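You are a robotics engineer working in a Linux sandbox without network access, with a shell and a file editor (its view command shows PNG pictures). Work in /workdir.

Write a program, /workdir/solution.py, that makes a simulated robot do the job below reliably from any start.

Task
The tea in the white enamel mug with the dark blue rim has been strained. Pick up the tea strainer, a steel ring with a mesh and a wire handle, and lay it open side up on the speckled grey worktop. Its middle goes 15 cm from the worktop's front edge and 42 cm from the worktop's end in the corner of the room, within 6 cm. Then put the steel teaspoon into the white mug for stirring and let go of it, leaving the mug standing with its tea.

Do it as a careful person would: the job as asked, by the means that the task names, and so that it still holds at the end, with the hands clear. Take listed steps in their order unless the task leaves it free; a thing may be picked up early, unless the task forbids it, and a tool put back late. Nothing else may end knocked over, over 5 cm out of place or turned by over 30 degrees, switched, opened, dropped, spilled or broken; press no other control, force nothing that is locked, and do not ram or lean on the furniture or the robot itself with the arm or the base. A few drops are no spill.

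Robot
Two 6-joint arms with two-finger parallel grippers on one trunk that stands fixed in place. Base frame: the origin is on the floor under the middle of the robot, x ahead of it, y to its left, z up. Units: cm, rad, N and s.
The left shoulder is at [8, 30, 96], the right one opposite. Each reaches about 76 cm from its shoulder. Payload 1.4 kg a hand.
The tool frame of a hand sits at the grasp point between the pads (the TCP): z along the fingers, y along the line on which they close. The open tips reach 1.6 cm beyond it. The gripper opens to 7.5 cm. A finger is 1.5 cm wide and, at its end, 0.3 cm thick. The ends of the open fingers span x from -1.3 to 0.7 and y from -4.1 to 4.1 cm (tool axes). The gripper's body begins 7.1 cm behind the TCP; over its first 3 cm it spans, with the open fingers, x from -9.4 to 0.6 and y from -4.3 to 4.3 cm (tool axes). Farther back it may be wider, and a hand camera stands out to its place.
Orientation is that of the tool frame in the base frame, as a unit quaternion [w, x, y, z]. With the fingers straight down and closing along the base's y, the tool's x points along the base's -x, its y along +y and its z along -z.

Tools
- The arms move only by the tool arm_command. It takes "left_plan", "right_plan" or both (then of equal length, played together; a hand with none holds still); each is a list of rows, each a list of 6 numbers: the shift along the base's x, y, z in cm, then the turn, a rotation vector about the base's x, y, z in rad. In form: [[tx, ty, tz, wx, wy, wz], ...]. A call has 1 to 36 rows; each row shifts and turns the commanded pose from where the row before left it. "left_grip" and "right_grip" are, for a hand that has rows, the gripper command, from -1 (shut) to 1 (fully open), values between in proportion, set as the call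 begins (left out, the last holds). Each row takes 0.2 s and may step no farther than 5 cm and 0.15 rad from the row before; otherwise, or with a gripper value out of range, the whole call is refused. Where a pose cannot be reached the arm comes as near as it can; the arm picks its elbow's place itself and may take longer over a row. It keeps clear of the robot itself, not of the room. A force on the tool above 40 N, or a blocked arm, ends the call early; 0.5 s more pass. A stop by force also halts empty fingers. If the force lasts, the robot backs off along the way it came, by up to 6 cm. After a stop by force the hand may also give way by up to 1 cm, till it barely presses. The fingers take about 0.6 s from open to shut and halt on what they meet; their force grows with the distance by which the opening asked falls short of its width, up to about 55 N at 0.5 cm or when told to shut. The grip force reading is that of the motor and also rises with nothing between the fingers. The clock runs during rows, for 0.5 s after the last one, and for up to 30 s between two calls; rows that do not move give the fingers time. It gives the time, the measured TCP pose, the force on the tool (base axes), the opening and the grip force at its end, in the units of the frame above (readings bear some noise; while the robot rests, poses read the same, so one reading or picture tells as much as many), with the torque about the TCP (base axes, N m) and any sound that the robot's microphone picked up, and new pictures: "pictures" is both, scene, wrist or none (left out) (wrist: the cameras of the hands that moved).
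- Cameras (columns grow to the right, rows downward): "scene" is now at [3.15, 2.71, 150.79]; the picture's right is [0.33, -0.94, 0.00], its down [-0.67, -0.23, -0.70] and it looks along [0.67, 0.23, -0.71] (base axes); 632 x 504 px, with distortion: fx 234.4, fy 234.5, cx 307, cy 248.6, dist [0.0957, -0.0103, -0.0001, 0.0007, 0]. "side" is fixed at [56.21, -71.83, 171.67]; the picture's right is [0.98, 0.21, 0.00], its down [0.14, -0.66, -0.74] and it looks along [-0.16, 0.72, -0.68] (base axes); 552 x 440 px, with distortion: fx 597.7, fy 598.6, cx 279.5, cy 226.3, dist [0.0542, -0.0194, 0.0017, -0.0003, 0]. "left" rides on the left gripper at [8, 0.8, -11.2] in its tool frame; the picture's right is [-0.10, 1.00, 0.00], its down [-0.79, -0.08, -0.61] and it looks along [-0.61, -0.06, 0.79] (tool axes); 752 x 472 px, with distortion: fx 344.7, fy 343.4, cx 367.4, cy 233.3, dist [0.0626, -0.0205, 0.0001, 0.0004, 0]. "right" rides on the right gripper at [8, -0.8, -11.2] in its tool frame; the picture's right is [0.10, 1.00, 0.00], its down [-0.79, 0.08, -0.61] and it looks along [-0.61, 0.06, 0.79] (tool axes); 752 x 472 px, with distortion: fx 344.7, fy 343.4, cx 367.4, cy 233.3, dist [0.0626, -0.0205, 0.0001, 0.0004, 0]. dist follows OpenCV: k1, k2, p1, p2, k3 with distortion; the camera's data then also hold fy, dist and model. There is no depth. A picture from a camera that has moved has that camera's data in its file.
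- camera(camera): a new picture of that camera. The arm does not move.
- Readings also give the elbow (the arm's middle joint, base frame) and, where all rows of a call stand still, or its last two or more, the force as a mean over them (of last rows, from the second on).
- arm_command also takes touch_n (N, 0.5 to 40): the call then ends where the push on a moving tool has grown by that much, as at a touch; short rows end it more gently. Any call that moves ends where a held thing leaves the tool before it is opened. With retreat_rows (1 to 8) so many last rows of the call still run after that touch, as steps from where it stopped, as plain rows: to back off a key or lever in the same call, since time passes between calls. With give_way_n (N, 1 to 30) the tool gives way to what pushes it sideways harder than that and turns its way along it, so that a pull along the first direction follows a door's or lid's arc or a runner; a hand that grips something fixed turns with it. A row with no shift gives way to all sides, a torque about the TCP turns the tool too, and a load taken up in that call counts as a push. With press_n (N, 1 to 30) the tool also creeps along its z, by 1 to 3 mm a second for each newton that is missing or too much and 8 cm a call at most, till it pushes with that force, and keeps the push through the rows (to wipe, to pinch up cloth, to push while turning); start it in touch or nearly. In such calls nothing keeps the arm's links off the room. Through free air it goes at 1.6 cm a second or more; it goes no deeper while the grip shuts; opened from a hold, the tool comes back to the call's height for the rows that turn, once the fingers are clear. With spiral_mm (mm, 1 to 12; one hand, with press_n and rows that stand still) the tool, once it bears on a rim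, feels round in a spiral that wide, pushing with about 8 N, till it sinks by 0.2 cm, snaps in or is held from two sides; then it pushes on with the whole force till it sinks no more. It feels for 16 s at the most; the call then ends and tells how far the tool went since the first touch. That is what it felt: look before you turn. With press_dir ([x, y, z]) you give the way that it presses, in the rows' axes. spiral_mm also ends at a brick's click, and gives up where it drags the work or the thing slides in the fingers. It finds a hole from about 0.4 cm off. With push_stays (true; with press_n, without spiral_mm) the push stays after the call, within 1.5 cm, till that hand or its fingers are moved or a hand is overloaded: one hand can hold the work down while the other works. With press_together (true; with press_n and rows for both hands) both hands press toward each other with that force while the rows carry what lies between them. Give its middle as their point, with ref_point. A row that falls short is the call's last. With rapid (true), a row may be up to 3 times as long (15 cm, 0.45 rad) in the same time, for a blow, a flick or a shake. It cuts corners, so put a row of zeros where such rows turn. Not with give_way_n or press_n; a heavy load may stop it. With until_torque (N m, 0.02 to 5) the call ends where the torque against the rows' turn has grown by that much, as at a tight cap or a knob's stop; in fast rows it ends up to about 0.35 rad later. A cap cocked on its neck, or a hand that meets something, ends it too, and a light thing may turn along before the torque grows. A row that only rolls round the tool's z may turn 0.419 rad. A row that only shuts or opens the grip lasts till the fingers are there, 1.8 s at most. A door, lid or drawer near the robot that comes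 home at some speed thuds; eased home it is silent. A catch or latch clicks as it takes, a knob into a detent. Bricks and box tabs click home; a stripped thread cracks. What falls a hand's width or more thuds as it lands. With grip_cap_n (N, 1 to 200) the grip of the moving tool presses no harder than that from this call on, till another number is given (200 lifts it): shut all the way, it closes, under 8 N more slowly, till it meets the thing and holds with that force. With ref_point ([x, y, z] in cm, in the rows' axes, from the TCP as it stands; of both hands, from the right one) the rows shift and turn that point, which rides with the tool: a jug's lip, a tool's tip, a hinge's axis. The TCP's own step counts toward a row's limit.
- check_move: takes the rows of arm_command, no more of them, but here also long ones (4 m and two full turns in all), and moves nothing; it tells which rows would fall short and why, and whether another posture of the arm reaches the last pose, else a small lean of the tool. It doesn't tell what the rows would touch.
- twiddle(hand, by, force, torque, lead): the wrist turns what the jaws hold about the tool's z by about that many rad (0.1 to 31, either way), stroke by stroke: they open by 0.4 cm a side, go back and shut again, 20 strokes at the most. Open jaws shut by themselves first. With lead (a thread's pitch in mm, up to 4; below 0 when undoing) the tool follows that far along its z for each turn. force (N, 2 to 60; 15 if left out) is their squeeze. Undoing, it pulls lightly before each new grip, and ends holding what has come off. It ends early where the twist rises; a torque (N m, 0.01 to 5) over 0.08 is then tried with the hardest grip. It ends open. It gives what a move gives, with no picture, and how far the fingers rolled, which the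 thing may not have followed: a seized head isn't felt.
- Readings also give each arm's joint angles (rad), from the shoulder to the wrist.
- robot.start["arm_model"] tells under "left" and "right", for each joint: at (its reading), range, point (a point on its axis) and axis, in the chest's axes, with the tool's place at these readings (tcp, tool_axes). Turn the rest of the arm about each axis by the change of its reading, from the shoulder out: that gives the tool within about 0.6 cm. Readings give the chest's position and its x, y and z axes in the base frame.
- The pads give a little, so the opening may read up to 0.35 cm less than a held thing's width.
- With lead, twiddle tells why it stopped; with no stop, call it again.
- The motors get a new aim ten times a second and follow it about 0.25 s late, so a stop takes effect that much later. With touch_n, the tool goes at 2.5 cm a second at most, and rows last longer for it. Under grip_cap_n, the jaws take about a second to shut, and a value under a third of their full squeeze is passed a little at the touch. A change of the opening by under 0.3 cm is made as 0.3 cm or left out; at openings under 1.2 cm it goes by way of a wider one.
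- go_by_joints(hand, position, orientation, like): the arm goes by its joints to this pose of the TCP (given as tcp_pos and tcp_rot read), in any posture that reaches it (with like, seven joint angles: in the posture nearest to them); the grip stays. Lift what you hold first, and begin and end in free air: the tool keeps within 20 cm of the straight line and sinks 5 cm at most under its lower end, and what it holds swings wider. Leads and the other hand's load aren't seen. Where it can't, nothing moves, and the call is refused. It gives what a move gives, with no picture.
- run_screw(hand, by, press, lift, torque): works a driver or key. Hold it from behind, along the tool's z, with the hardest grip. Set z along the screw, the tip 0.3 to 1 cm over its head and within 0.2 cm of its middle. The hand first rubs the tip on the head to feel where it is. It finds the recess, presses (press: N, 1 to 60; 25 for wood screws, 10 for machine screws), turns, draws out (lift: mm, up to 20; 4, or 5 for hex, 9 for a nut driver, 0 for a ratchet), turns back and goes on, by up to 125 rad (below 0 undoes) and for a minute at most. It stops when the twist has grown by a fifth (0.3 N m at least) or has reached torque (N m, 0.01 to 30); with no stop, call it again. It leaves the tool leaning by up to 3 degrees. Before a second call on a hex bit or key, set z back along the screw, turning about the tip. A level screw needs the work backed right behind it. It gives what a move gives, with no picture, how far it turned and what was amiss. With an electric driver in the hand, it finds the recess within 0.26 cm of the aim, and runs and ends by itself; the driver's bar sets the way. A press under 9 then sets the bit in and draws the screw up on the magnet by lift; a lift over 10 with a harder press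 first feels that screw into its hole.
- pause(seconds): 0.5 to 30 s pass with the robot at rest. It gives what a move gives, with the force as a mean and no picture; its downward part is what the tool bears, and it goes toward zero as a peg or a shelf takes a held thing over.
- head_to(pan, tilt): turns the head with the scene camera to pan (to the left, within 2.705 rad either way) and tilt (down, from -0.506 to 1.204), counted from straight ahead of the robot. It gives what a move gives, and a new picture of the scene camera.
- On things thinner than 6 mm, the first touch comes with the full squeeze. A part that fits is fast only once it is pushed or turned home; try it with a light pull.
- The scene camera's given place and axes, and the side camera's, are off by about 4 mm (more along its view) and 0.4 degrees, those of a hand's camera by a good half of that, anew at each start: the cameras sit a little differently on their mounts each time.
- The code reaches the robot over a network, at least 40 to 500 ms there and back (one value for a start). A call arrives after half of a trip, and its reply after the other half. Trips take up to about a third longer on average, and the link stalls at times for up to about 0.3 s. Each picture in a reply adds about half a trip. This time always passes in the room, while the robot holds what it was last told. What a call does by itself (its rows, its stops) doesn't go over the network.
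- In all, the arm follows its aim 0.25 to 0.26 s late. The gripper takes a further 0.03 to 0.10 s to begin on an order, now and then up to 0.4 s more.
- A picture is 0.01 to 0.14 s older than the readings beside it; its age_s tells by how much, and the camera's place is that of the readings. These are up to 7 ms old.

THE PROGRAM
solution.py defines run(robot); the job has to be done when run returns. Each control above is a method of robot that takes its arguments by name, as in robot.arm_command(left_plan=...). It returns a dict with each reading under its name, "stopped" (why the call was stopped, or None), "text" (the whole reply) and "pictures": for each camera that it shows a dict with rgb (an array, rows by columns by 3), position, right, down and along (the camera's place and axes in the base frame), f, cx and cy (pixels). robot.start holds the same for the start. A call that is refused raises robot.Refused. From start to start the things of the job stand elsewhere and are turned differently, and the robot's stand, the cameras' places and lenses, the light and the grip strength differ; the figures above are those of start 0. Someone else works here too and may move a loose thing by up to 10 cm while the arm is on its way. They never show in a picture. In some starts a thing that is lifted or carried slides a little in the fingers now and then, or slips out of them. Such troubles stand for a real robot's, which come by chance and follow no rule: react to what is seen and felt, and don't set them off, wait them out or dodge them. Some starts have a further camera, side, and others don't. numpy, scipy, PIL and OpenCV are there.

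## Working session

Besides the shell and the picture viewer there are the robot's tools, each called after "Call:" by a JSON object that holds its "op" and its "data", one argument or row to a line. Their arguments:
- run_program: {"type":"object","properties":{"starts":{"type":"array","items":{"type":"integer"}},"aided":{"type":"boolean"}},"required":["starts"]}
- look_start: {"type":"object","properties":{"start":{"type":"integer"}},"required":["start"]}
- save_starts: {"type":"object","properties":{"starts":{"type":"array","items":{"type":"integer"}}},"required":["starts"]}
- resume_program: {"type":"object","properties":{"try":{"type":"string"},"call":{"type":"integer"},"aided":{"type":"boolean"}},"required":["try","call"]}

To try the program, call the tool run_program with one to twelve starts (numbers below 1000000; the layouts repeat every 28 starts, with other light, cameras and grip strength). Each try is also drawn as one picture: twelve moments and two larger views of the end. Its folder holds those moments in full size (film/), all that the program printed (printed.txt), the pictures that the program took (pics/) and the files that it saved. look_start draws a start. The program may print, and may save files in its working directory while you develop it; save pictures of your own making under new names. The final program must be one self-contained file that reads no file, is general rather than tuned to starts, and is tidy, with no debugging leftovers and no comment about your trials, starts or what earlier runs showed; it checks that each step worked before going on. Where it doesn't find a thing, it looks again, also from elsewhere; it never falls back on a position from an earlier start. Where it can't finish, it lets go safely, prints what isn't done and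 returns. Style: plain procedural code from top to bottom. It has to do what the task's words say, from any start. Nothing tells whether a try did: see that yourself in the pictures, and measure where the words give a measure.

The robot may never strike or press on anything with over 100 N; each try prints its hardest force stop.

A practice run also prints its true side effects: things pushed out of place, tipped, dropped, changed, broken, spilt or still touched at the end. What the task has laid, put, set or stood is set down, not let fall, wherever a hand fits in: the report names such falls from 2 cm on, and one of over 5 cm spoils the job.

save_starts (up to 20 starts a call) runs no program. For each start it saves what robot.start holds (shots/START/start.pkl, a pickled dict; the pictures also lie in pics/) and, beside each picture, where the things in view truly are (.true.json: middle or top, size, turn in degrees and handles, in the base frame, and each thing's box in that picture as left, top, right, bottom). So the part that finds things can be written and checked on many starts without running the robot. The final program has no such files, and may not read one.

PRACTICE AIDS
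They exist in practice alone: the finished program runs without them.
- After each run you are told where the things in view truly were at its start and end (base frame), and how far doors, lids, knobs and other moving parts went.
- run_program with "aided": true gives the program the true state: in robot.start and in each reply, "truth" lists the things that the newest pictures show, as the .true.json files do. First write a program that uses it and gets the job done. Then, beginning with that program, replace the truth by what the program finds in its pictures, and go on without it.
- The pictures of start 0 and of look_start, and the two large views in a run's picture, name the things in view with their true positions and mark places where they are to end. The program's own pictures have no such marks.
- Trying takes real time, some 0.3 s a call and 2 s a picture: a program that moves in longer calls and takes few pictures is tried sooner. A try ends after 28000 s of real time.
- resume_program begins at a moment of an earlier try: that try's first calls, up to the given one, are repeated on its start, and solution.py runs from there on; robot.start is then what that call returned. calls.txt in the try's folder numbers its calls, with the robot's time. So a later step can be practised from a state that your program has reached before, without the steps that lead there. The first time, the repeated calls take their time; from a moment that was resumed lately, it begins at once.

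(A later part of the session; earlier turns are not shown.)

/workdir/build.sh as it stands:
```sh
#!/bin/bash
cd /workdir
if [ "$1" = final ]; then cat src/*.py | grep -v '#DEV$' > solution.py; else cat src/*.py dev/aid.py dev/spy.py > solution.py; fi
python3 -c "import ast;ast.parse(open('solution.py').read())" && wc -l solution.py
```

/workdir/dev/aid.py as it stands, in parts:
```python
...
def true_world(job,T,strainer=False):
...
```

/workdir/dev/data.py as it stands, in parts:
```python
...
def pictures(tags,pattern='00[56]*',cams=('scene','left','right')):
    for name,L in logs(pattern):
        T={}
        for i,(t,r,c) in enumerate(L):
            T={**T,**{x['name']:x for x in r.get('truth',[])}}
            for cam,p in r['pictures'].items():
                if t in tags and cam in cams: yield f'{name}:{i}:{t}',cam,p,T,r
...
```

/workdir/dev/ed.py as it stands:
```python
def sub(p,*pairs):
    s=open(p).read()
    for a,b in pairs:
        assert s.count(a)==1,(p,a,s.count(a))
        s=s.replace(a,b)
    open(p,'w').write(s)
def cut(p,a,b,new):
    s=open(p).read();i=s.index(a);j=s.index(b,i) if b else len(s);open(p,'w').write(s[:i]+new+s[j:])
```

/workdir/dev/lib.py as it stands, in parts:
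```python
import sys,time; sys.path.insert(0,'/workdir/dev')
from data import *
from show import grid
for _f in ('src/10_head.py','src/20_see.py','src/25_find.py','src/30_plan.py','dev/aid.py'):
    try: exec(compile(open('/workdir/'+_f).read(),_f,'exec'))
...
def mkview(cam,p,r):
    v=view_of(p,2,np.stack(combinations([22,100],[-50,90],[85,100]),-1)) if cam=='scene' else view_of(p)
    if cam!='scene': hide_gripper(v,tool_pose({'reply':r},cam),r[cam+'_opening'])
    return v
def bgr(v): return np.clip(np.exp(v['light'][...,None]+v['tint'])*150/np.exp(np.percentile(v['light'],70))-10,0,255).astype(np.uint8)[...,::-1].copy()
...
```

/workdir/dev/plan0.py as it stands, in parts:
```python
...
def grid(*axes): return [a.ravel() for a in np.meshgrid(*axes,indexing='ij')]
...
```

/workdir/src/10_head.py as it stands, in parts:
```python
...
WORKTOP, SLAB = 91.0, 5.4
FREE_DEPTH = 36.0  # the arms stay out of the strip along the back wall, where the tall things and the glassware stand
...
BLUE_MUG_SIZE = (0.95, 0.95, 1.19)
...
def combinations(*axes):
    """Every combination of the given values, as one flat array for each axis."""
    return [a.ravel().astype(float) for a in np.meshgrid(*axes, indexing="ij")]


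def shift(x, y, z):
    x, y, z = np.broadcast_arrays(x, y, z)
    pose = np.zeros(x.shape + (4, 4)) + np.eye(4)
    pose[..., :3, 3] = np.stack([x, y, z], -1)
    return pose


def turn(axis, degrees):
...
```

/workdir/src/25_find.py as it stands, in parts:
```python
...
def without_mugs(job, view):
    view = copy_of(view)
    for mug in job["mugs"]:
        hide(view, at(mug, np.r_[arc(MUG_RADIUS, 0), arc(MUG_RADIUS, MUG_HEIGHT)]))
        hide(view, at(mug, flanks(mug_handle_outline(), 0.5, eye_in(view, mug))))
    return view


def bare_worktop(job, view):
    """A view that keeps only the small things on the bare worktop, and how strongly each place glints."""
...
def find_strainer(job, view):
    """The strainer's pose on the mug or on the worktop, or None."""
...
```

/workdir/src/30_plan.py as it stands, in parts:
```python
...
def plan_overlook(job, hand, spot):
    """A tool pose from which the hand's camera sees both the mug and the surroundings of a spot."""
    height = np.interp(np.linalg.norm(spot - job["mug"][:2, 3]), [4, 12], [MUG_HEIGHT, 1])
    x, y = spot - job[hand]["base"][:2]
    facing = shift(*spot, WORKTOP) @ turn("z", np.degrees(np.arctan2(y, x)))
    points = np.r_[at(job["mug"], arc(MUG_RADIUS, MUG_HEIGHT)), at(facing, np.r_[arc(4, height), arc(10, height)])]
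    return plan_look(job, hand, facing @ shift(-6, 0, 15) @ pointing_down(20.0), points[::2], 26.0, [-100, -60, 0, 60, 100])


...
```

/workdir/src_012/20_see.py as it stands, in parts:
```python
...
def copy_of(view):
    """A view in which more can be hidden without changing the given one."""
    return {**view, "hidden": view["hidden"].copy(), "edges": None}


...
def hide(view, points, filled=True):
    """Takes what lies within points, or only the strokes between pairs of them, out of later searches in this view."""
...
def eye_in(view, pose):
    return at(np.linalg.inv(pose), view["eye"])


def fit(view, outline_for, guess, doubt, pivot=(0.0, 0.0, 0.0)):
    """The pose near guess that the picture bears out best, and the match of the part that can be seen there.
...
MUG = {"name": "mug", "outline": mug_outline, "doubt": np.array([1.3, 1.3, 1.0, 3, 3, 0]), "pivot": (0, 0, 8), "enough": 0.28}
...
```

View /workdir/v/a.png

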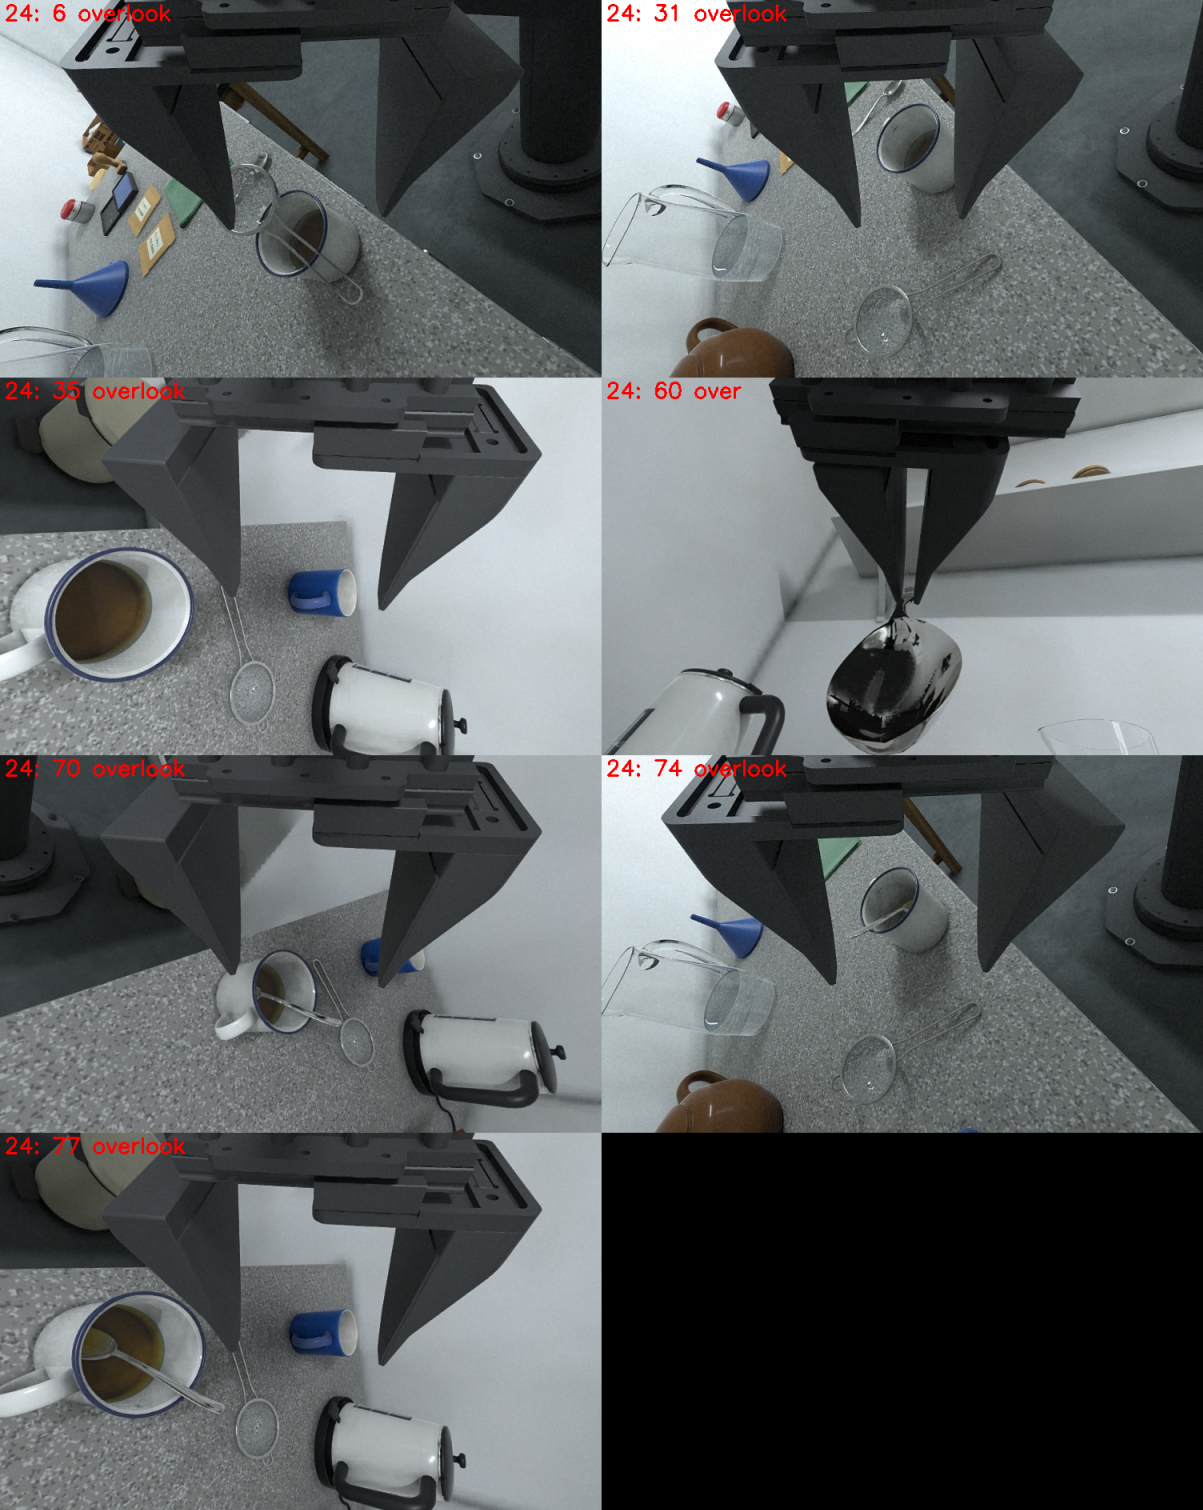

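```bash
cd /workdir && cat > /tmp/e4.py <<'E'
import sys; sys.path.insert(0,'/workdir/dev')
from ed import *
sub('src/25_find.py',
('''    view = copy_of(view)
    hide(view, np.stack(combinations([job["front"] + FREE_DEPTH, 150], [-60, 80], [WORKTOP, WORKTOP + 30]), -1))
    at_the_back = view["hidden"] > 0
    hide(view, np.stack(combinations([job["front"] - 2], [-60, 80], [WORKTOP - 2, WORKTOP - 40]), -1))
''','''    view = copy_of(view)
    rows, columns = np.indices(view["hidden"].shape)
    rays = np.stack([columns, rows, np.ones_like(rows)], -1) @ np.linalg.inv(view["matrix"][:, :3]).T
    depth = view["eye"][0] + rays[..., 0] * (view["eye"][2] - WORKTOP) / np.maximum(-rays[..., 2], 0.01) - job["front"]
    view["hidden"][depth > FREE_DEPTH] = 1
    at_the_back = view["hidden"] > 0
    view["hidden"][depth < -2.5] = 1
'''))
E
cd dev; cat > t16.py <<'E'
# strainer on the worktop in overlooks: scores and masks
import lib,io
from lib import *
ims=[]
for name,cam,p,T,r in pictures(['overlook'],sys.argv[1],('left','right')):
    if T['tea strainer']['centre'][2]>95: continue
    if sys.argv[2:] and ':'.join(name.split(':')[1:3]) not in sys.argv[2:]: continue
    job={'laid':None,'ruled out':[],'set down':True,'expected':np.array(T['tea strainer']['centre'][:2])};true_world(job,T)
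    b=T['mug'];job['mugs']=[job['mug'],shift(*b['centre'][:2],WORKTOP)@turn('z',b['yaw'])@shift(-1.9,0,0)@np.diag([*BLUE_MUG_SIZE,1])]
    v=mkview(cam,p,r)
    e=fit(v,mug_outline,job['mug'],MUG['doubt']*1.4,MUG['pivot'])[0]@np.linalg.inv(job['mug'])
    v={**copy_of(v),'matrix':v['matrix']@e,'eye':eye_in(v,e)}
    print(name,end=' ');find_strainer(job,v)
    w=bare_worktop(job,v);im=bgr(v);im[w['hidden']>0,2]=255;ims.append(im[::-1,::-1].copy())
grid(ims[:6],2,'/workdir/v/a.png',0.6)
E
python t16.py '014*'; cd ..; python /tmp/e4.py; cd dev; python t16.py '014*'
```

```text
14:24:31:overlook strainer on worktop 0.08 [64.52 12.58] 109.86
14:24:35:overlook strainer on worktop 0.27 [73.07 18.42] -4.89
14:24:70:overlook strainer on worktop 0.43 [73.23 18.52] -4.22
14:24:74:overlook strainer on worktop 0.07 [72.61 18.94] -3.09
14:24:77:overlook strainer on worktop 0.28 [73.08 18.51] -7.02
14:24:31:overlook strainer on worktop 0.25 [73.24 18.84] -4.77
14:24:35:overlook strainer on worktop 0.39 [73.06 18.42] -4.83
14:24:70:overlook strainer on worktop 0.46 [73.24 18.48] -4.3
14:24:74:overlook strainer on worktop 0.28 [73 18.83] -3.14
14:24:77:overlook strainer on worktop 0.37 [73.03 18.44] -4.98
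```

View /workdir/v/a.png

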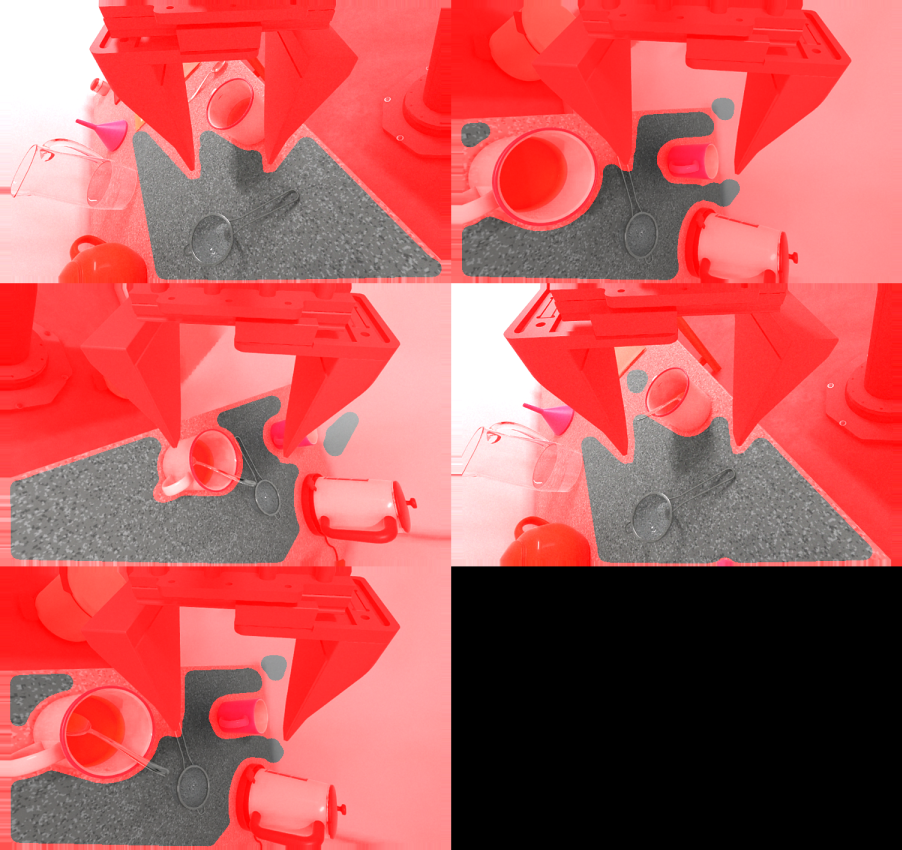

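```bash
cd /workdir && sed -i 's/\[4, 12\], \[MUG_HEIGHT, 1\])/[4, 12], [MUG_HEIGHT + 2, 1])/' src/30_plan.py && ./build.sh
```

```text
1485 solution.py
```

Call:
{"op": "run_program", "data": {
  "starts": [3,23,26,4,17,6,7,8,10,12],
  "aided": true
}}

```text
start 3: the program ran to its end; ended at 151 s after 69 calls; force stops 0; side effects: none; picture: runs/015_start3/film.png
truly, at the start (base frame, cm): tea strainer middle [44.7, 3.3, 100.7], turned -90.0 degrees; store unit worktop top [63.4, -8.0, 91.0], turned -90.0 degrees; teaspoon middle [48.6, -10.3, 91.7], turned 18.0 degrees; enamel mug middle [45.0, 1.5, 95.0], turned -80.0 degrees; mug middle [51.1, 32.3, 95.7], turned -90.0 degrees; marker pen middle [45.0, -50.0, 91.9], turned -20.0 degrees; folded cleaning cloth middle [48.0, -30.0, 91.3], its own corners [[39.9, -21.8, 91.1], [39.8, -22.5, 91.3], [40.3, -22.4, 91.4], [40.6, -22.1, 91.6]], 26% lying open; batch card middle [46.0, -65.0, 91.0], its own corners [[41.8, -58.9, 91.0], [42.7, -71.6, 91.0], [50.2, -71.1, 91.0], [49.3, -58.4, 91.0]], 100% lying open; kettle switch middle [60.3, 38.3, 94.8], turned to 0.0 degrees (shut 0.0, open 14.0); top store unit drawer middle [57.2, 35.7, 77.9], slid to 0.0 (shut 0.0, open 47.5); labelled sachet middle [63.0, -40.0, 91.4]; kettle middle [70.0, 40.7, 102.4], turned -90.0 degrees; right store unit cupboard drawer middle [57.2, -54.1, 77.9], slid to 0.0 (shut 0.0, open 47.5); kettle lid middle [70.1, 43.5, 112.5], turned to -0.0 degrees (shut 0.0, open 82.0); kettle base middle [70.0, 43.8, 92.1], turned -90.0 degrees; labelled sachet middle [63.0, -27.0, 91.4]
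truly, at the end (base frame, cm): tea strainer middle [47.6, 19.6, 93.4], turned -1.0 degrees; store unit worktop top [63.4, -8.0, 91.0], turned -90.0 degrees; teaspoon middle [43.0, 4.2, 96.9], turned -29.0 degrees; enamel mug middle [45.0, 1.5, 95.0], turned -80.0 degrees; marker pen middle [45.0, -50.0, 91.9], turned -20.0 degrees; folded cleaning cloth middle [48.0, -30.0, 91.3], its own corners [[39.9, -21.8, 91.1], [39.8, -22.5, 91.3], [40.3, -22.4, 91.4], [40.6, -22.1, 91.6]], 26% lying open; mug middle [51.1, 32.3, 95.7], turned -90.0 degrees; batch card middle [46.0, -65.0, 91.0], its own corners [[41.8, -58.9, 91.0], [42.7, -71.6, 91.0], [50.2, -71.1, 91.0], [49.3, -58.4, 91.0]], 100% lying open; kettle switch middle [60.3, 38.3, 94.8], turned to 0.0 degrees (shut 0.0, open 14.0); labelled sachet middle [63.0, -40.0, 91.4]
truly, parts that move: kettle switch turns from 0 (shut) to 14 (open) degrees: 0 at the start, 0 to 0 on the way, 0 at the end; top store unit drawer slides from 0 (shut) to 475 (open) mm: 0 at the start, 0 to 0 on the way, 0 at the end; right store unit cupboard drawer slides from 0 (shut) to 475 (open) mm: 0 at the start, 0 to 0 on the way, 0 at the end; kettle lid turns from 0 (shut) to 82 (open) degrees: -0 at the start, -0 to -0 on the way, -0 at the end; left store unit cupboard drawer slides from 0 (shut) to 475 (open) mm: 0 at the start, 0 to 0 on the way, 0 at the end; second store unit drawer slides from 0 (shut) to 475 (open) mm: 0 at the start, 0 to 0 on the way, 0 at the end

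start 23: the program ran to its end; ended at 166 s after 73 calls; force stops 0; side effects: none; picture: runs/015_start23/film.png
truly, at the start (base frame, cm): tea strainer middle [56.9, 5.8, 100.7], turned -90.0 degrees; store unit worktop top [83.4, -8.0, 91.0], turned -90.0 degrees; teaspoon middle [57.5, -13.0, 91.7], turned 6.0 degrees; enamel mug middle [57.2, 4.0, 95.0], turned -80.0 degrees; mug middle [63.3, 34.7, 95.7], turned -90.0 degrees; folded cleaning cloth middle [68.0, -30.0, 91.3], its own corners [[59.9, -21.8, 91.1], [59.8, -22.5, 91.3], [60.3, -22.4, 91.4], [60.6, -22.1, 91.6]], 26% lying open; marker pen middle [65.0, -50.0, 91.9], turned -20.0 degrees; top store unit drawer middle [77.2, 35.7, 77.9], slid to 0.0 (shut 0.0, open 47.5); kettle switch middle [80.3, 38.3, 94.8], turned to 0.0 degrees (shut 0.0, open 14.0); labelled sachet middle [83.0, -27.0, 91.4]; left store unit cupboard drawer middle [77.2, -10.4, 77.9], slid to 0.0 (shut 0.0, open 47.5); batch card middle [66.0, -65.0, 91.0], its own corners [[61.8, -58.9, 91.0], [62.7, -71.6, 91.0], [70.2, -71.1, 91.0], [69.3, -58.4, 91.0]], 100% lying open; labelled sachet middle [83.0, -40.0, 91.4]
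truly, at the end (base frame, cm): tea strainer middle [69.0, 20.7, 93.4], turned -2.0 degrees; store unit worktop top [83.4, -8.0, 91.0], turned -90.0 degrees; teaspoon middle [55.3, 3.9, 97.2], turned 48.0 degrees; enamel mug middle [57.2, 4.0, 95.0], turned -80.0 degrees; mug middle [63.3, 34.7, 95.7], turned -90.0 degrees
truly, parts that move: top store unit drawer slides from 0 (shut) to 475 (open) mm: 0 at the start, 0 to 0 on the way, 0 at the end; kettle switch turns from 0 (shut) to 14 (open) degrees: 0 at the start, 0 to 0 on the way, 0 at the end; left store unit cupboard drawer slides from 0 (shut) to 475 (open) mm: 0 at the start, 0 to 0 on the way, 0 at the end; second store unit drawer slides from 0 (shut) to 475 (open) mm: 0 at the start, 0 to 0 on the way, 0 at the end; kettle lid turns from 0 (shut) to 82 (open) degrees: -0 at the start, -0 to -0 on the way, -0 at the end

start 26: the program ran to its end; ended at 267 s after 134 calls; force stops 0; side effects: none; picture: runs/015_start26/film.png
truly, at the start (base frame, cm): tea strainer middle [49.7, -1.5, 100.7], turned -90.0 degrees; store unit worktop top [68.4, -8.0, 91.0], turned -90.0 degrees; teaspoon middle [63.9, -8.5, 91.7], turned 137.0 degrees; enamel mug middle [50.0, -3.3, 95.0], turned -80.0 degrees; folded cleaning cloth middle [53.0, -30.0, 91.3], its own corners [[44.9, -21.8, 91.1], [44.8, -22.5, 91.3], [45.3, -22.4, 91.4], [45.6, -22.1, 91.6]], 26% lying open; mug middle [56.1, 27.4, 95.7], turned -90.0 degrees; marker pen middle [50.0, -50.0, 91.9], turned -20.0 degrees; top store unit drawer middle [62.2, 35.7, 77.9], slid to 0.0 (shut 0.0, open 47.5); kettle switch middle [65.3, 38.3, 94.8], turned to 0.0 degrees (shut 0.0, open 14.0); labelled sachet middle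 [68.0, -27.0, 91.4]; labelled sachet middle [68.0, -40.0, 91.4]; left store unit cupboard drawer middle [62.2, -10.4, 77.9], slid to 0.0 (shut 0.0, open 47.5); second store unit drawer middle [62.2, 35.7, 63.5], slid to 0.0 (shut 0.0, open 47.5); right store unit cupboard drawer middle [62.2, -54.1, 77.9], slid to 0.0 (shut 0.0, open 47.5)
truly, at the end (base frame, cm): tea strainer middle [51.4, 20.1, 93.4], turned -44.0 degrees; store unit worktop top [68.4, -8.0, 91.0], turned -90.0 degrees; teaspoon middle [52.1, 0.0, 96.9], turned -139.0 degrees; enamel mug middle [50.8, -2.7, 95.0], turned -82.0 degrees; marker pen middle [50.0, -50.0, 91.9], turned -20.0 degrees; folded cleaning cloth middle [53.0, -30.0, 91.3], its own corners [[44.9, -21.8, 91.1], [44.8, -22.5, 91.3], [45.3, -22.4, 91.4], [45.6, -22.1, 91.6]], 26% lying open; mug middle [56.1, 27.4, 95.7], turned -90.0 degrees; batch card middle [51.0, -65.0, 91.0], its own corners [[46.8, -58.9, 91.0], [47.7, -71.6, 91.0], [55.2, -71.1, 91.0], [54.3, -58.4, 91.0]], 100% lying open
truly, parts that move: top store unit drawer slides from 0 (shut) to 475 (open) mm: 0 at the start, 0 to 0 on the way, 0 at the end; kettle switch turns from 0 (shut) to 14 (open) degrees: 0 at the start, 0 to 0 on the way, 0 at the end; left store unit cupboard drawer slides from 0 (shut) to 475 (open) mm: 0 at the start, 0 to 0 on the way, 0 at the end; second store unit drawer slides from 0 (shut) to 475 (open) mm: 0 at the start, 0 to 0 on the way, 0 at the end; right store unit cupboard drawer slides from 0 (shut) to 475 (open) mm: 0 at the start, 0 to 0 on the way, 0 at the end; kettle lid turns from 0 (shut) to 82 (open) degrees: -0 at the start, -0 to -0 on the way, -0 at the end
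Setback: the fingers haven't got the spoon by its handle

start 4: the program ran to its end; ended at 228 s after 96 calls; force stops 0; side effects: none; picture: runs/015_start4/film.png
truly, at the start (base frame, cm): tea strainer middle [49.7, 8.4, 100.7], turned -90.0 degrees; store unit worktop top [68.4, -8.0, 91.0], turned -90.0 degrees; teaspoon middle [55.1, -7.9, 91.7], turned 51.0 degrees; enamel mug middle [50.0, 6.6, 95.0], turned -80.0 degrees; folded cleaning cloth middle [53.0, -30.0, 91.3], its own corners [[44.9, -21.8, 91.1], [44.8, -22.5, 91.3], [45.3, -22.4, 91.4], [45.6, -22.1, 91.6]], 26% lying open; mug middle [56.1, 37.3, 95.7], turned -90.0 degrees; marker pen middle [50.0, -50.0, 91.9], turned -20.0 degrees; top store unit drawer middle [62.2, 35.7, 77.9], slid to 0.0 (shut 0.0, open 47.5); kettle switch middle [65.3, 38.3, 94.8], turned to 0.0 degrees (shut 0.0, open 14.0); labelled sachet middle [68.0, -27.0, 91.4]; left store unit cupboard drawer middle [62.2, -10.4, 77.9], slid to 0.0 (shut 0.0, open 47.5); labelled sachet middle [68.0, -40.0, 91.4]; second store unit drawer middle [62.2, 35.7, 63.5], slid to 0.0 (shut 0.0, open 47.5); batch card middle [51.0, -65.0, 91.0], its own corners [[46.8, -58.9, 91.0], [47.7, -71.6, 91.0], [55.2, -71.1, 91.0], [54.3, -58.4, 91.0]], 100% lying open; right store unit cupboard drawer middle [62.2, -54.1, 77.9], slid to 0.0 (shut 0.0, open 47.5)
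truly, at the end (base frame, cm): tea strainer middle [52.0, 19.4, 93.4], turned -11.0 degrees; store unit worktop top [68.4, -8.0, 91.0], turned -90.0 degrees; teaspoon middle [48.0, 8.2, 96.8], turned -18.0 degrees; enamel mug middle [50.0, 6.6, 95.0], turned -80.0 degrees; marker pen middle [50.0, -50.0, 91.9], turned -20.0 degrees; folded cleaning cloth middle [53.0, -30.0, 91.3], its own corners [[44.9, -21.8, 91.1], [44.8, -22.5, 91.3], [45.3, -22.4, 91.4], [45.6, -22.1, 91.6]], 26% lying open; mug middle [56.1, 37.3, 95.7], turned -90.0 degrees; batch card middle [51.0, -65.0, 91.0], its own corners [[46.8, -58.9, 91.0], [47.7, -71.6, 91.0], [55.2, -71.1, 91.0], [54.3, -58.4, 91.0]], 100% lying open
truly, parts that move: top store unit drawer slides from 0 (shut) to 475 (open) mm: 0 at the start, 0 to 0 on the way, 0 at the end; kettle switch turns from 0 (shut) to 14 (open) degrees: 0 at the start, 0 to 0 on the way, 0 at the end; left store unit cupboard drawer slides from 0 (shut) to 475 (open) mm: 0 at the start, 0 to 0 on the way, 0 at the end; second store unit drawer slides from 0 (shut) to 475 (open) mm: 0 at the start, 0 to 0 on the way, 0 at the end; right store unit cupboard drawer slides from 0 (shut) to 475 (open) mm: 0 at the start, 0 to 0 on the way, 0 at the end; kettle lid turns from 0 (shut) to 82 (open) degrees: -0 at the start, -0 to -0 on the way, -0 at the end
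Setback: the spoon isn't where it was expected

start 17: the program ran to its end; ended at 237 s after 123 calls; force stops 0; side effects: none; picture: runs/015_start17/film.png
truly, at the start (base frame, cm): tea strainer middle [64.7, 2.1, 100.7], turned -90.0 degrees; store unit worktop top [83.4, -8.0, 91.0], turned -90.0 degrees; teaspoon middle [62.6, -11.2, 91.7], turned -172.0 degrees; enamel mug middle [65.0, 0.3, 95.0], turned -80.0 degrees; folded cleaning cloth middle [68.0, -30.0, 91.3], its own corners [[59.9, -21.8, 91.1], [59.8, -22.5, 91.3], [60.3, -22.4, 91.4], [60.6, -22.1, 91.6]], 26% lying open; mug middle [71.1, 31.1, 95.7], turned -90.0 degrees; top store unit drawer middle [77.2, 35.7, 77.9], slid to 0.0 (shut 0.0, open 47.5); kettle switch middle [80.3, 38.3, 94.8], turned to 0.0 degrees (shut 0.0, open 14.0); labelled sachet middle [83.0, -27.0, 91.4]; batch card middle [66.0, -65.0, 91.0], its own corners [[61.8, -58.9, 91.0], [62.7, -71.6, 91.0], [70.2, -71.1, 91.0], [69.3, -58.4, 91.0]], 100% lying open; left store unit cupboard drawer middle [77.2, -10.4, 77.9], slid to 0.0 (shut 0.0, open 47.5); labelled sachet middle [83.0, -40.0, 91.4]
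truly, at the end (base frame, cm): tea strainer middle [67.1, 20.0, 93.4], turned -22.0 degrees; store unit worktop top [83.4, -8.0, 91.0], turned -90.0 degrees; teaspoon middle [63.4, 2.5, 96.4], turned -25.0 degrees; enamel mug middle [64.9, 0.2, 95.0], turned -79.0 degrees
truly, parts that move: top store unit drawer slides from 0 (shut) to 475 (open) mm: 0 at the start, 0 to 0 on the way, 0 at the end; kettle switch turns from 0 (shut) to 14 (open) degrees: 0 at the start, 0 to 0 on the way, 0 at the end; left store unit cupboard drawer slides from 0 (shut) to 475 (open) mm: 0 at the start, 0 to 0 on the way, 0 at the end; kettle lid turns from 0 (shut) to 82 (open) degrees: -0 at the start, -0 to -0 on the way, -0 at the end; second store unit drawer slides from 0 (shut) to 475 (open) mm: 0 at the start, 0 to 0 on the way, 0 at the end
Setback: stopped in row 5 (left hand): the held thing left the tool; the commanded pose is now the measured one

start 6: the program ran to its end; ended at 215 s after 75 calls; force stops 0; side effects: none; picture: runs/015_start6/film.png
truly, at the start (base frame, cm): tea strainer middle [42.3, 5.8, 100.7], turned -90.0 degrees; store unit worktop top [63.4, -8.0, 91.0], turned -90.0 degrees; teaspoon middle [43.4, -12.4, 91.7], turned -38.0 degrees; enamel mug middle [42.6, 4.0, 95.0], turned -80.0 degrees; mug middle [48.6, 34.7, 95.7], turned -90.0 degrees; marker pen middle [45.0, -50.0, 91.9], turned -20.0 degrees; batch card middle [46.0, -65.0, 91.0], its own corners [[41.8, -58.9, 91.0], [42.7, -71.6, 91.0], [50.2, -71.1, 91.0], [49.3, -58.4, 91.0]], 100% lying open; folded cleaning cloth middle [48.0, -30.0, 91.3], its own corners [[39.9, -21.8, 91.1], [39.8, -22.5, 91.3], [40.3, -22.4, 91.4], [40.6, -22.1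, 91.6]], 26% lying open; kettle switch middle [60.3, 38.3, 94.8], turned to 0.0 degrees (shut 0.0, open 14.0); top store unit drawer middle [57.2, 35.7, 77.9], slid to 0.0 (shut 0.0, open 47.5); kettle middle [70.0, 40.7, 102.4], turned -90.0 degrees; labelled sachet middle [63.0, -40.0, 91.4]; kettle lid middle [70.1, 43.5, 112.5], turned to -0.0 degrees (shut 0.0, open 82.0); right store unit cupboard drawer middle [57.2, -54.1, 77.9], slid to 0.0 (shut 0.0, open 47.5); kettle base middle [70.0, 43.8, 92.1], turned -90.0 degrees
truly, at the end (base frame, cm): tea strainer middle [47.6, 19.2, 93.4], turned 0.0 degrees; store unit worktop top [63.4, -8.0, 91.0], turned -90.0 degrees; teaspoon middle [40.9, 6.5, 96.7], turned -32.0 degrees; enamel mug middle [42.6, 4.1, 95.0], turned -80.0 degrees; marker pen middle [45.0, -50.0, 91.9], turned -20.0 degrees; mug middle [48.6, 34.7, 95.7], turned -90.0 degrees; folded cleaning cloth middle [48.0, -30.0, 91.3], its own corners [[39.9, -21.8, 91.1], [39.8, -22.5, 91.3], [40.3, -22.4, 91.4], [40.6, -22.1, 91.6]], 26% lying open; batch card middle [46.0, -65.0, 91.0], its own corners [[41.8, -58.9, 91.0], [42.7, -71.6, 91.0], [50.2, -71.1, 91.0], [49.3, -58.4, 91.0]], 100% lying open; kettle switch middle [60.3, 38.3, 94.8], turned to 0.0 degrees (shut 0.0, open 14.0); labelled sachet middle [63.0, -40.0, 91.4]
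truly, parts that move: kettle switch turns from 0 (shut) to 14 (open) degrees: 0 at the start, 0 to 0 on the way, 0 at the end; top store unit drawer slides from 0 (shut) to 475 (open) mm: 0 at the start, 0 to 0 on the way, 0 at the end; kettle lid turns from 0 (shut) to 82 (open) degrees: -0 at the start, -0 to -0 on the way, -0 at the end; right store unit cupboard drawer slides from 0 (shut) to 475 (open) mm: 0 at the start, 0 to 0 on the way, 0 at the end; left store unit cupboard drawer slides from 0 (shut) to 475 (open) mm: 0 at the start, 0 to 0 on the way, 0 at the end; second store unit drawer slides from 0 (shut) to 475 (open) mm: 0 at the start, 0 to 0 on the way, 0 at the end
Setback: the spoon isn't where it was expected

start 7: the program ran to its end; ended at 224 s after 112 calls; force stops 0; side effects: none; picture: runs/015_start7/film.png
truly, at the start (base frame, cm): tea strainer middle [49.7, 7.3, 100.7], turned -90.0 degrees; store unit worktop top [68.4, -3.0, 91.0], turned -90.0 degrees; teaspoon middle [52.2, -6.9, 91.7], turned 159.0 degrees; enamel mug middle [50.0, 5.5, 95.0], turned -80.0 degrees; folded cleaning cloth middle [53.0, -25.0, 91.3], its own corners [[44.9, -16.8, 91.1], [44.8, -17.5, 91.3], [45.3, -17.4, 91.4], [45.6, -17.1, 91.6]], 26% lying open; marker pen middle [50.0, -45.0, 91.9], turned -20.0 degrees; mug middle [56.1, 36.2, 95.7], turned -90.0 degrees; top store unit drawer middle [62.2, 40.7, 77.9], slid to 0.0 (shut 0.0, open 47.5); kettle switch middle [65.3, 43.3, 94.8], turned to 0.0 degrees (shut 0.0, open 14.0); labelled sachet middle [68.0, -35.0, 91.4]; labelled sachet middle [68.0, -22.0, 91.4]; right store unit cupboard drawer middle [62.2, -49.1, 77.9], slid to 0.0 (shut 0.0, open 47.5);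 left store unit cupboard drawer middle [62.2, -5.4, 77.9], slid to 0.0 (shut 0.0, open 47.5); second store unit drawer middle [62.2, 40.7, 63.5], slid to 0.0 (shut 0.0, open 47.5)
truly, at the end (base frame, cm): tea strainer middle [52.4, 23.2, 93.4], turned -17.0 degrees; store unit worktop top [68.4, -3.0, 91.0], turned -90.0 degrees; teaspoon middle [48.5, 5.5, 96.9], turned 54.0 degrees; enamel mug middle [50.0, 5.5, 95.0], turned -80.0 degrees; marker pen middle [50.0, -45.0, 91.9], turned -20.0 degrees; mug middle [56.1, 36.2, 95.7], turned -90.0 degrees; batch card middle [51.0, -60.0, 91.0], its own corners [[46.8, -53.9, 91.0], [47.7, -66.6, 91.0], [55.2, -66.1, 91.0], [54.3, -53.4, 91.0]], 100% lying open; folded cleaning cloth middle [53.0, -25.0, 91.3], its own corners [[44.9, -16.8, 91.1], [44.8, -17.5, 91.3], [45.3, -17.4, 91.4], [45.6, -17.1, 91.6]], 26% lying open
truly, parts that move: top store unit drawer slides from 0 (shut) to 475 (open) mm: 0 at the start, 0 to 0 on the way, 0 at the end; kettle switch turns from 0 (shut) to 14 (open) degrees: 0 at the start, 0 to 0 on the way, 0 at the end; right store unit cupboard drawer slides from 0 (shut) to 475 (open) mm: 0 at the start, 0 to 0 on the way, 0 at the end; left store unit cupboard drawer slides from 0 (shut) to 475 (open) mm: 0 at the start, 0 to 0 on the way, 0 at the end; second store unit drawer slides from 0 (shut) to 475 (open) mm: 0 at the start, 0 to 0 on the way, 0 at the end; kettle lid turns from 0 (shut) to 82 (open) degrees: -0 at the start, -0 to -0 on the way, -0 at the end

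start 8: the program ran to its end; ended at 231 s after 99 calls; force stops 0; side effects: none; picture: runs/015_start8/film.png
truly, at the start (base frame, cm): tea strainer middle [42.1, 5.8, 100.7], turned -90.0 degrees; store unit worktop top [63.4, -8.0, 91.0], turned -90.0 degrees; teaspoon middle [55.6, -12.5, 91.7], turned -118.0 degrees; enamel mug middle [42.4, 4.0, 95.0], turned -80.0 degrees; mug middle [48.5, 34.7, 95.7], turned -90.0 degrees; marker pen middle [45.0, -50.0, 91.9], turned -20.0 degrees; folded cleaning cloth middle [48.0, -30.0, 91.3], its own corners [[39.9, -21.8, 91.1], [39.8, -22.5, 91.3], [40.3, -22.4, 91.4], [40.6, -22.1, 91.6]], 26% lying open; batch card middle [46.0, -65.0, 91.0], its own corners [[41.8, -58.9, 91.0], [42.7, -71.6, 91.0], [50.2, -71.1, 91.0], [49.3, -58.4, 91.0]], 100% lying open; kettle switch middle [60.3, 38.3, 94.8], turned to 0.0 degrees (shut 0.0, open 14.0); top store unit drawer middle [57.2, 35.7, 77.9], slid to 0.0 (shut 0.0, open 47.5); labelled sachet middle [63.0, -40.0, 91.4]; kettle middle [70.0, 40.7, 102.4], turned -90.0 degrees; right store unit cupboard drawer middle [57.2, -54.1, 77.9], slid to 0.0 (shut 0.0, open 47.5); kettle lid middle [70.1, 43.5, 112.5], turned to -0.0 degrees (shut 0.0, open 82.0); kettle base middle [70.0, 43.8, 92.1], turned -90.0 degrees
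truly, at the end (base frame, cm): tea strainer middle [47.7, 18.2, 93.4], turned -1.0 degrees; store unit worktop top [63.4, -8.0, 91.0], turned -90.0 degrees; teaspoon middle [44.2, 5.2, 96.9], turned -169.0 degrees; enamel mug middle [42.4, 4.0, 95.0], turned -80.0 degrees; marker pen middle [45.0, -50.0, 91.9], turned -20.0 degrees; mug middle [48.5, 34.7, 95.7], turned -90.0 degrees; folded cleaning cloth middle [48.0, -30.0, 91.3], its own corners [[39.9, -21.8, 91.1], [39.8, -22.5, 91.3], [40.3, -22.4, 91.4], [40.6, -22.1, 91.6]], 26% lying open; batch card middle [46.0, -65.0, 91.0], its own corners [[41.8, -58.9, 91.0], [42.7, -71.6, 91.0], [50.2, -71.1, 91.0], [49.3, -58.4, 91.0]], 100% lying open; kettle switch middle [60.3, 38.3, 94.8], turned to 0.0 degrees (shut 0.0, open 14.0); labelled sachet middle [63.0, -40.0, 91.4]
truly, parts that move: kettle switch turns from 0 (shut) to 14 (open) degrees: 0 at the start, 0 to 0 on the way, 0 at the end; top store unit drawer slides from 0 (shut) to 475 (open) mm: 0 at the start, 0 to 0 on the way, 0 at the end; right store unit cupboard drawer slides from 0 (shut) to 475 (open) mm: 0 at the start, 0 to 0 on the way, 0 at the end; kettle lid turns from 0 (shut) to 82 (open) degrees: -0 at the start, -0 to -0 on the way, -0 at the end; left store unit cupboard drawer slides from 0 (shut) to 475 (open) mm: 0 at the start, 0 to 0 on the way, 0 at the end; second store unit drawer slides from 0 (shut) to 475 (open) mm: 0 at the start, 0 to 0 on the way, 0 at the end

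start 10: the program ran to its end; ended at 204 s after 49 calls; force stops 0; side effects: none; picture: runs/015_start10/film.png
truly, at the start (base frame, cm): tea strainer middle [49.7, 6.9, 100.7], turned -90.0 degrees; store unit worktop top [68.4, -3.0, 91.0], turned -90.0 degrees; teaspoon middle [48.9, -6.6, 91.7], turned -159.0 degrees; enamel mug middle [50.0, 5.1, 95.0], turned -80.0 degrees; folded cleaning cloth middle [53.0, -25.0, 91.3], its own corners [[44.9, -16.8, 91.1], [44.8, -17.5, 91.3], [45.3, -17.4, 91.4], [45.6, -17.1, 91.6]], 26% lying open; marker pen middle [50.0, -45.0, 91.9], turned -20.0 degrees; mug middle [56.1, 35.8, 95.7], turned -90.0 degrees; top store unit drawer middle [62.2, 40.7, 77.9], slid to 0.0 (shut 0.0, open 47.5); batch card middle [51.0, -60.0, 91.0], its own corners [[46.8, -53.9, 91.0], [47.7, -66.6, 91.0], [55.2, -66.1, 91.0], [54.3, -53.4, 91.0]], 100% lying open; labelled sachet middle [68.0, -35.0, 91.4]; kettle switch middle [65.3, 43.3, 94.8], turned to 0.0 degrees (shut 0.0, open 14.0); labelled sachet middle [68.0, -22.0, 91.4]; right store unit cupboard drawer middle [62.2, -49.1, 77.9], slid to 0.0 (shut 0.0, open 47.5); left store unit cupboard drawer middle [62.2, -5.4, 77.9], slid to 0.0 (shut 0.0, open 47.5); second store unit drawer middle [62.2, 40.7, 63.5], slid to 0.0 (shut 0.0, open 47.5)
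truly, at the end (base frame, cm): tea strainer middle [53.0, 24.1, 93.4], turned -17.0 degrees; store unit worktop top [68.4, -3.0, 91.0], turned -90.0 degrees; teaspoon middle [51.2, 0.3, 91.7], turned -162.0 degrees; enamel mug middle [50.0, 5.1, 95.0], turned -80.0 degrees; marker pen middle [50.0, -45.0, 91.9], turned -20.0 degrees; mug middle [56.1, 35.8, 95.7], turned -90.0 degrees; batch card middle [51.0, -60.0, 91.0], its own corners [[46.8, -53.9, 91.0], [47.7, -66.6, 91.0], [55.2, -66.1, 91.0], [54.3, -53.4, 91.0]], 100% lying open; folded cleaning cloth middle [53.0, -25.0, 91.3], its own corners [[44.9, -16.8, 91.1], [44.8, -17.5, 91.3], [45.3, -17.4, 91.4], [45.6, -17.1, 91.6]], 26% lying open
truly, parts that move: top store unit drawer slides from 0 (shut) to 475 (open) mm: 0 at the start, 0 to 0 on the way, 0 at the end; kettle switch turns from 0 (shut) to 14 (open) degrees: 0 at the start, 0 to 0 on the way, 0 at the end; right store unit cupboard drawer slides from 0 (shut) to 475 (open) mm: 0 at the start, 0 to 0 on the way, 0 at the end; left store unit cupboard drawer slides from 0 (shut) to 475 (open) mm: 0 at the start, 0 to 0 on the way, 0 at the end; second store unit drawer slides from 0 (shut) to 475 (open) mm: 0 at the start, 0 to 0 on the way, 0 at the end; kettle lid turns from 0 (shut) to 82 (open) degrees: -0 at the start, -0 to -0 on the way, -0 at the end
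Setback: the spoon isn't where it was expected
Setback: no grip on the spoon is within reach
Setback: no grip on the spoon is within reach
Setback: no grip on the spoon is within reach
Setback: no grip on the spoon is within reach
Setback: no grip on the spoon is within reach
Setback: no grip on the spoon is within reach
Setback: no grip on the spoon is within reach
Setback: no grip on the spoon is within reach
Setback: no grip on the spoon is within reach
Setback: no grip on the spoon is within reach
Setback: no grip on the spoon is within reach
Not done: the spoon isn't in the mug.

start 12: the program ran to its end; ended at 260 s after 91 calls; force stops 0; side effects: none; picture: runs/015_start12/film.png
truly, at the start (base frame, cm): tea strainer middle [49.7, -2.5, 100.7], turned -90.0 degrees; store unit worktop top [68.4, -8.0, 91.0], turned -90.0 degrees; teaspoon middle [64.1, -11.5, 91.7], turned 48.0 degrees; enamel mug middle [50.0, -4.3, 95.0], turned -80.0 degrees; folded cleaning cloth middle [53.0, -30.0, 91.3], its own corners [[44.9, -21.8, 91.1], [44.8, -22.5, 91.3], [45.3, -22.4, 91.4], [45.6, -22.1, 91.6]], 26% lying open; mug middle [56.1, 26.5, 95.7], turned -90.0 degrees; marker pen middle [50.0, -50.0, 91.9], turned -20.0 degrees; top store unit drawer middle [62.2, 35.7, 77.9], slid to 0.0 (shut 0.0, open 47.5); kettle switch middle [65.3, 38.3, 94.8], turned to 0.0 degrees (shut 0.0, open 14.0); labelled sachet middle [68.0, -27.0, 91.4]; labelled sachet middle [68.0, -40.0, 91.4]; left store unit cupboard drawer middle [62.2, -10.4, 77.9], slid to 0.0 (shut 0.0, open 47.5); batch card middle [51.0, -65.0, 91.0], its own corners [[46.8, -58.9, 91.0], [47.7, -71.6, 91.0], [55.2, -71.1, 91.0], [54.3, -58.4, 91.0]], 100% lying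 open; second store unit drawer middle [62.2, 35.7, 63.5], slid to 0.0 (shut 0.0, open 47.5); right store unit cupboard drawer middle [62.2, -54.1, 77.9], slid to 0.0 (shut 0.0, open 47.5)
truly, at the end (base frame, cm): tea strainer middle [51.8, 19.1, 93.4], turned -49.0 degrees; store unit worktop top [68.4, -8.0, 91.0], turned -90.0 degrees; teaspoon middle [71.8, -5.9, 92.0], turned 32.0 degrees; enamel mug middle [50.0, -4.3, 95.0], turned -80.0 degrees; marker pen middle [50.0, -50.0, 91.9], turned -20.0 degrees; folded cleaning cloth middle [52.9, -30.2, 91.3], its own corners [[45.0, -21.8, 91.1], [44.9, -22.5, 91.3], [45.4, -22.4, 91.4], [45.7, -22.2, 91.6]], 26% lying open; mug middle [56.1, 26.5, 95.7], turned -90.0 degrees; batch card middle [51.0, -65.0, 91.0], its own corners [[46.8, -58.9, 91.0], [47.7, -71.6, 91.0], [55.2, -71.1, 91.0], [54.3, -58.4, 91.0]], 100% lying open
truly, parts that move: top store unit drawer slides from 0 (shut) to 475 (open) mm: 0 at the start, 0 to 0 on the way, 0 at the end; kettle switch turns from 0 (shut) to 14 (open) degrees: 0 at the start, 0 to 0 on the way, 0 at the end; left store unit cupboard drawer slides from 0 (shut) to 475 (open) mm: 0 at the start, 0 to 0 on the way, 0 at the end; second store unit drawer slides from 0 (shut) to 475 (open) mm: 0 at the start, 0 to 0 on the way, 0 at the end; right store unit cupboard drawer slides from 0 (shut) to 475 (open) mm: 0 at the start, 0 to 0 on the way, 0 at the end; kettle lid turns from 0 (shut) to 82 (open) degrees: -0 at the start, -0 to -0 on the way, -0 at the end
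Setback: the spoon isn't where it was expected
Setback: the spoon has turned on edge in the fingers
Setback: no grip on the spoon is within reach
Setback: no grip on the spoon is within reach
Setback: no grip on the spoon is within reach
Setback: no grip on the spoon is within reach
Setback: no grip on the spoon is within reach
Setback: no grip on the spoon is within reach
Setback: no grip on the spoon is within reach
Setback: no grip on the spoon is within reach
Setback: no grip on the spoon is within reach
Setback: no grip on the spoon is within reach
Not done: the spoon isn't in the mug.
```

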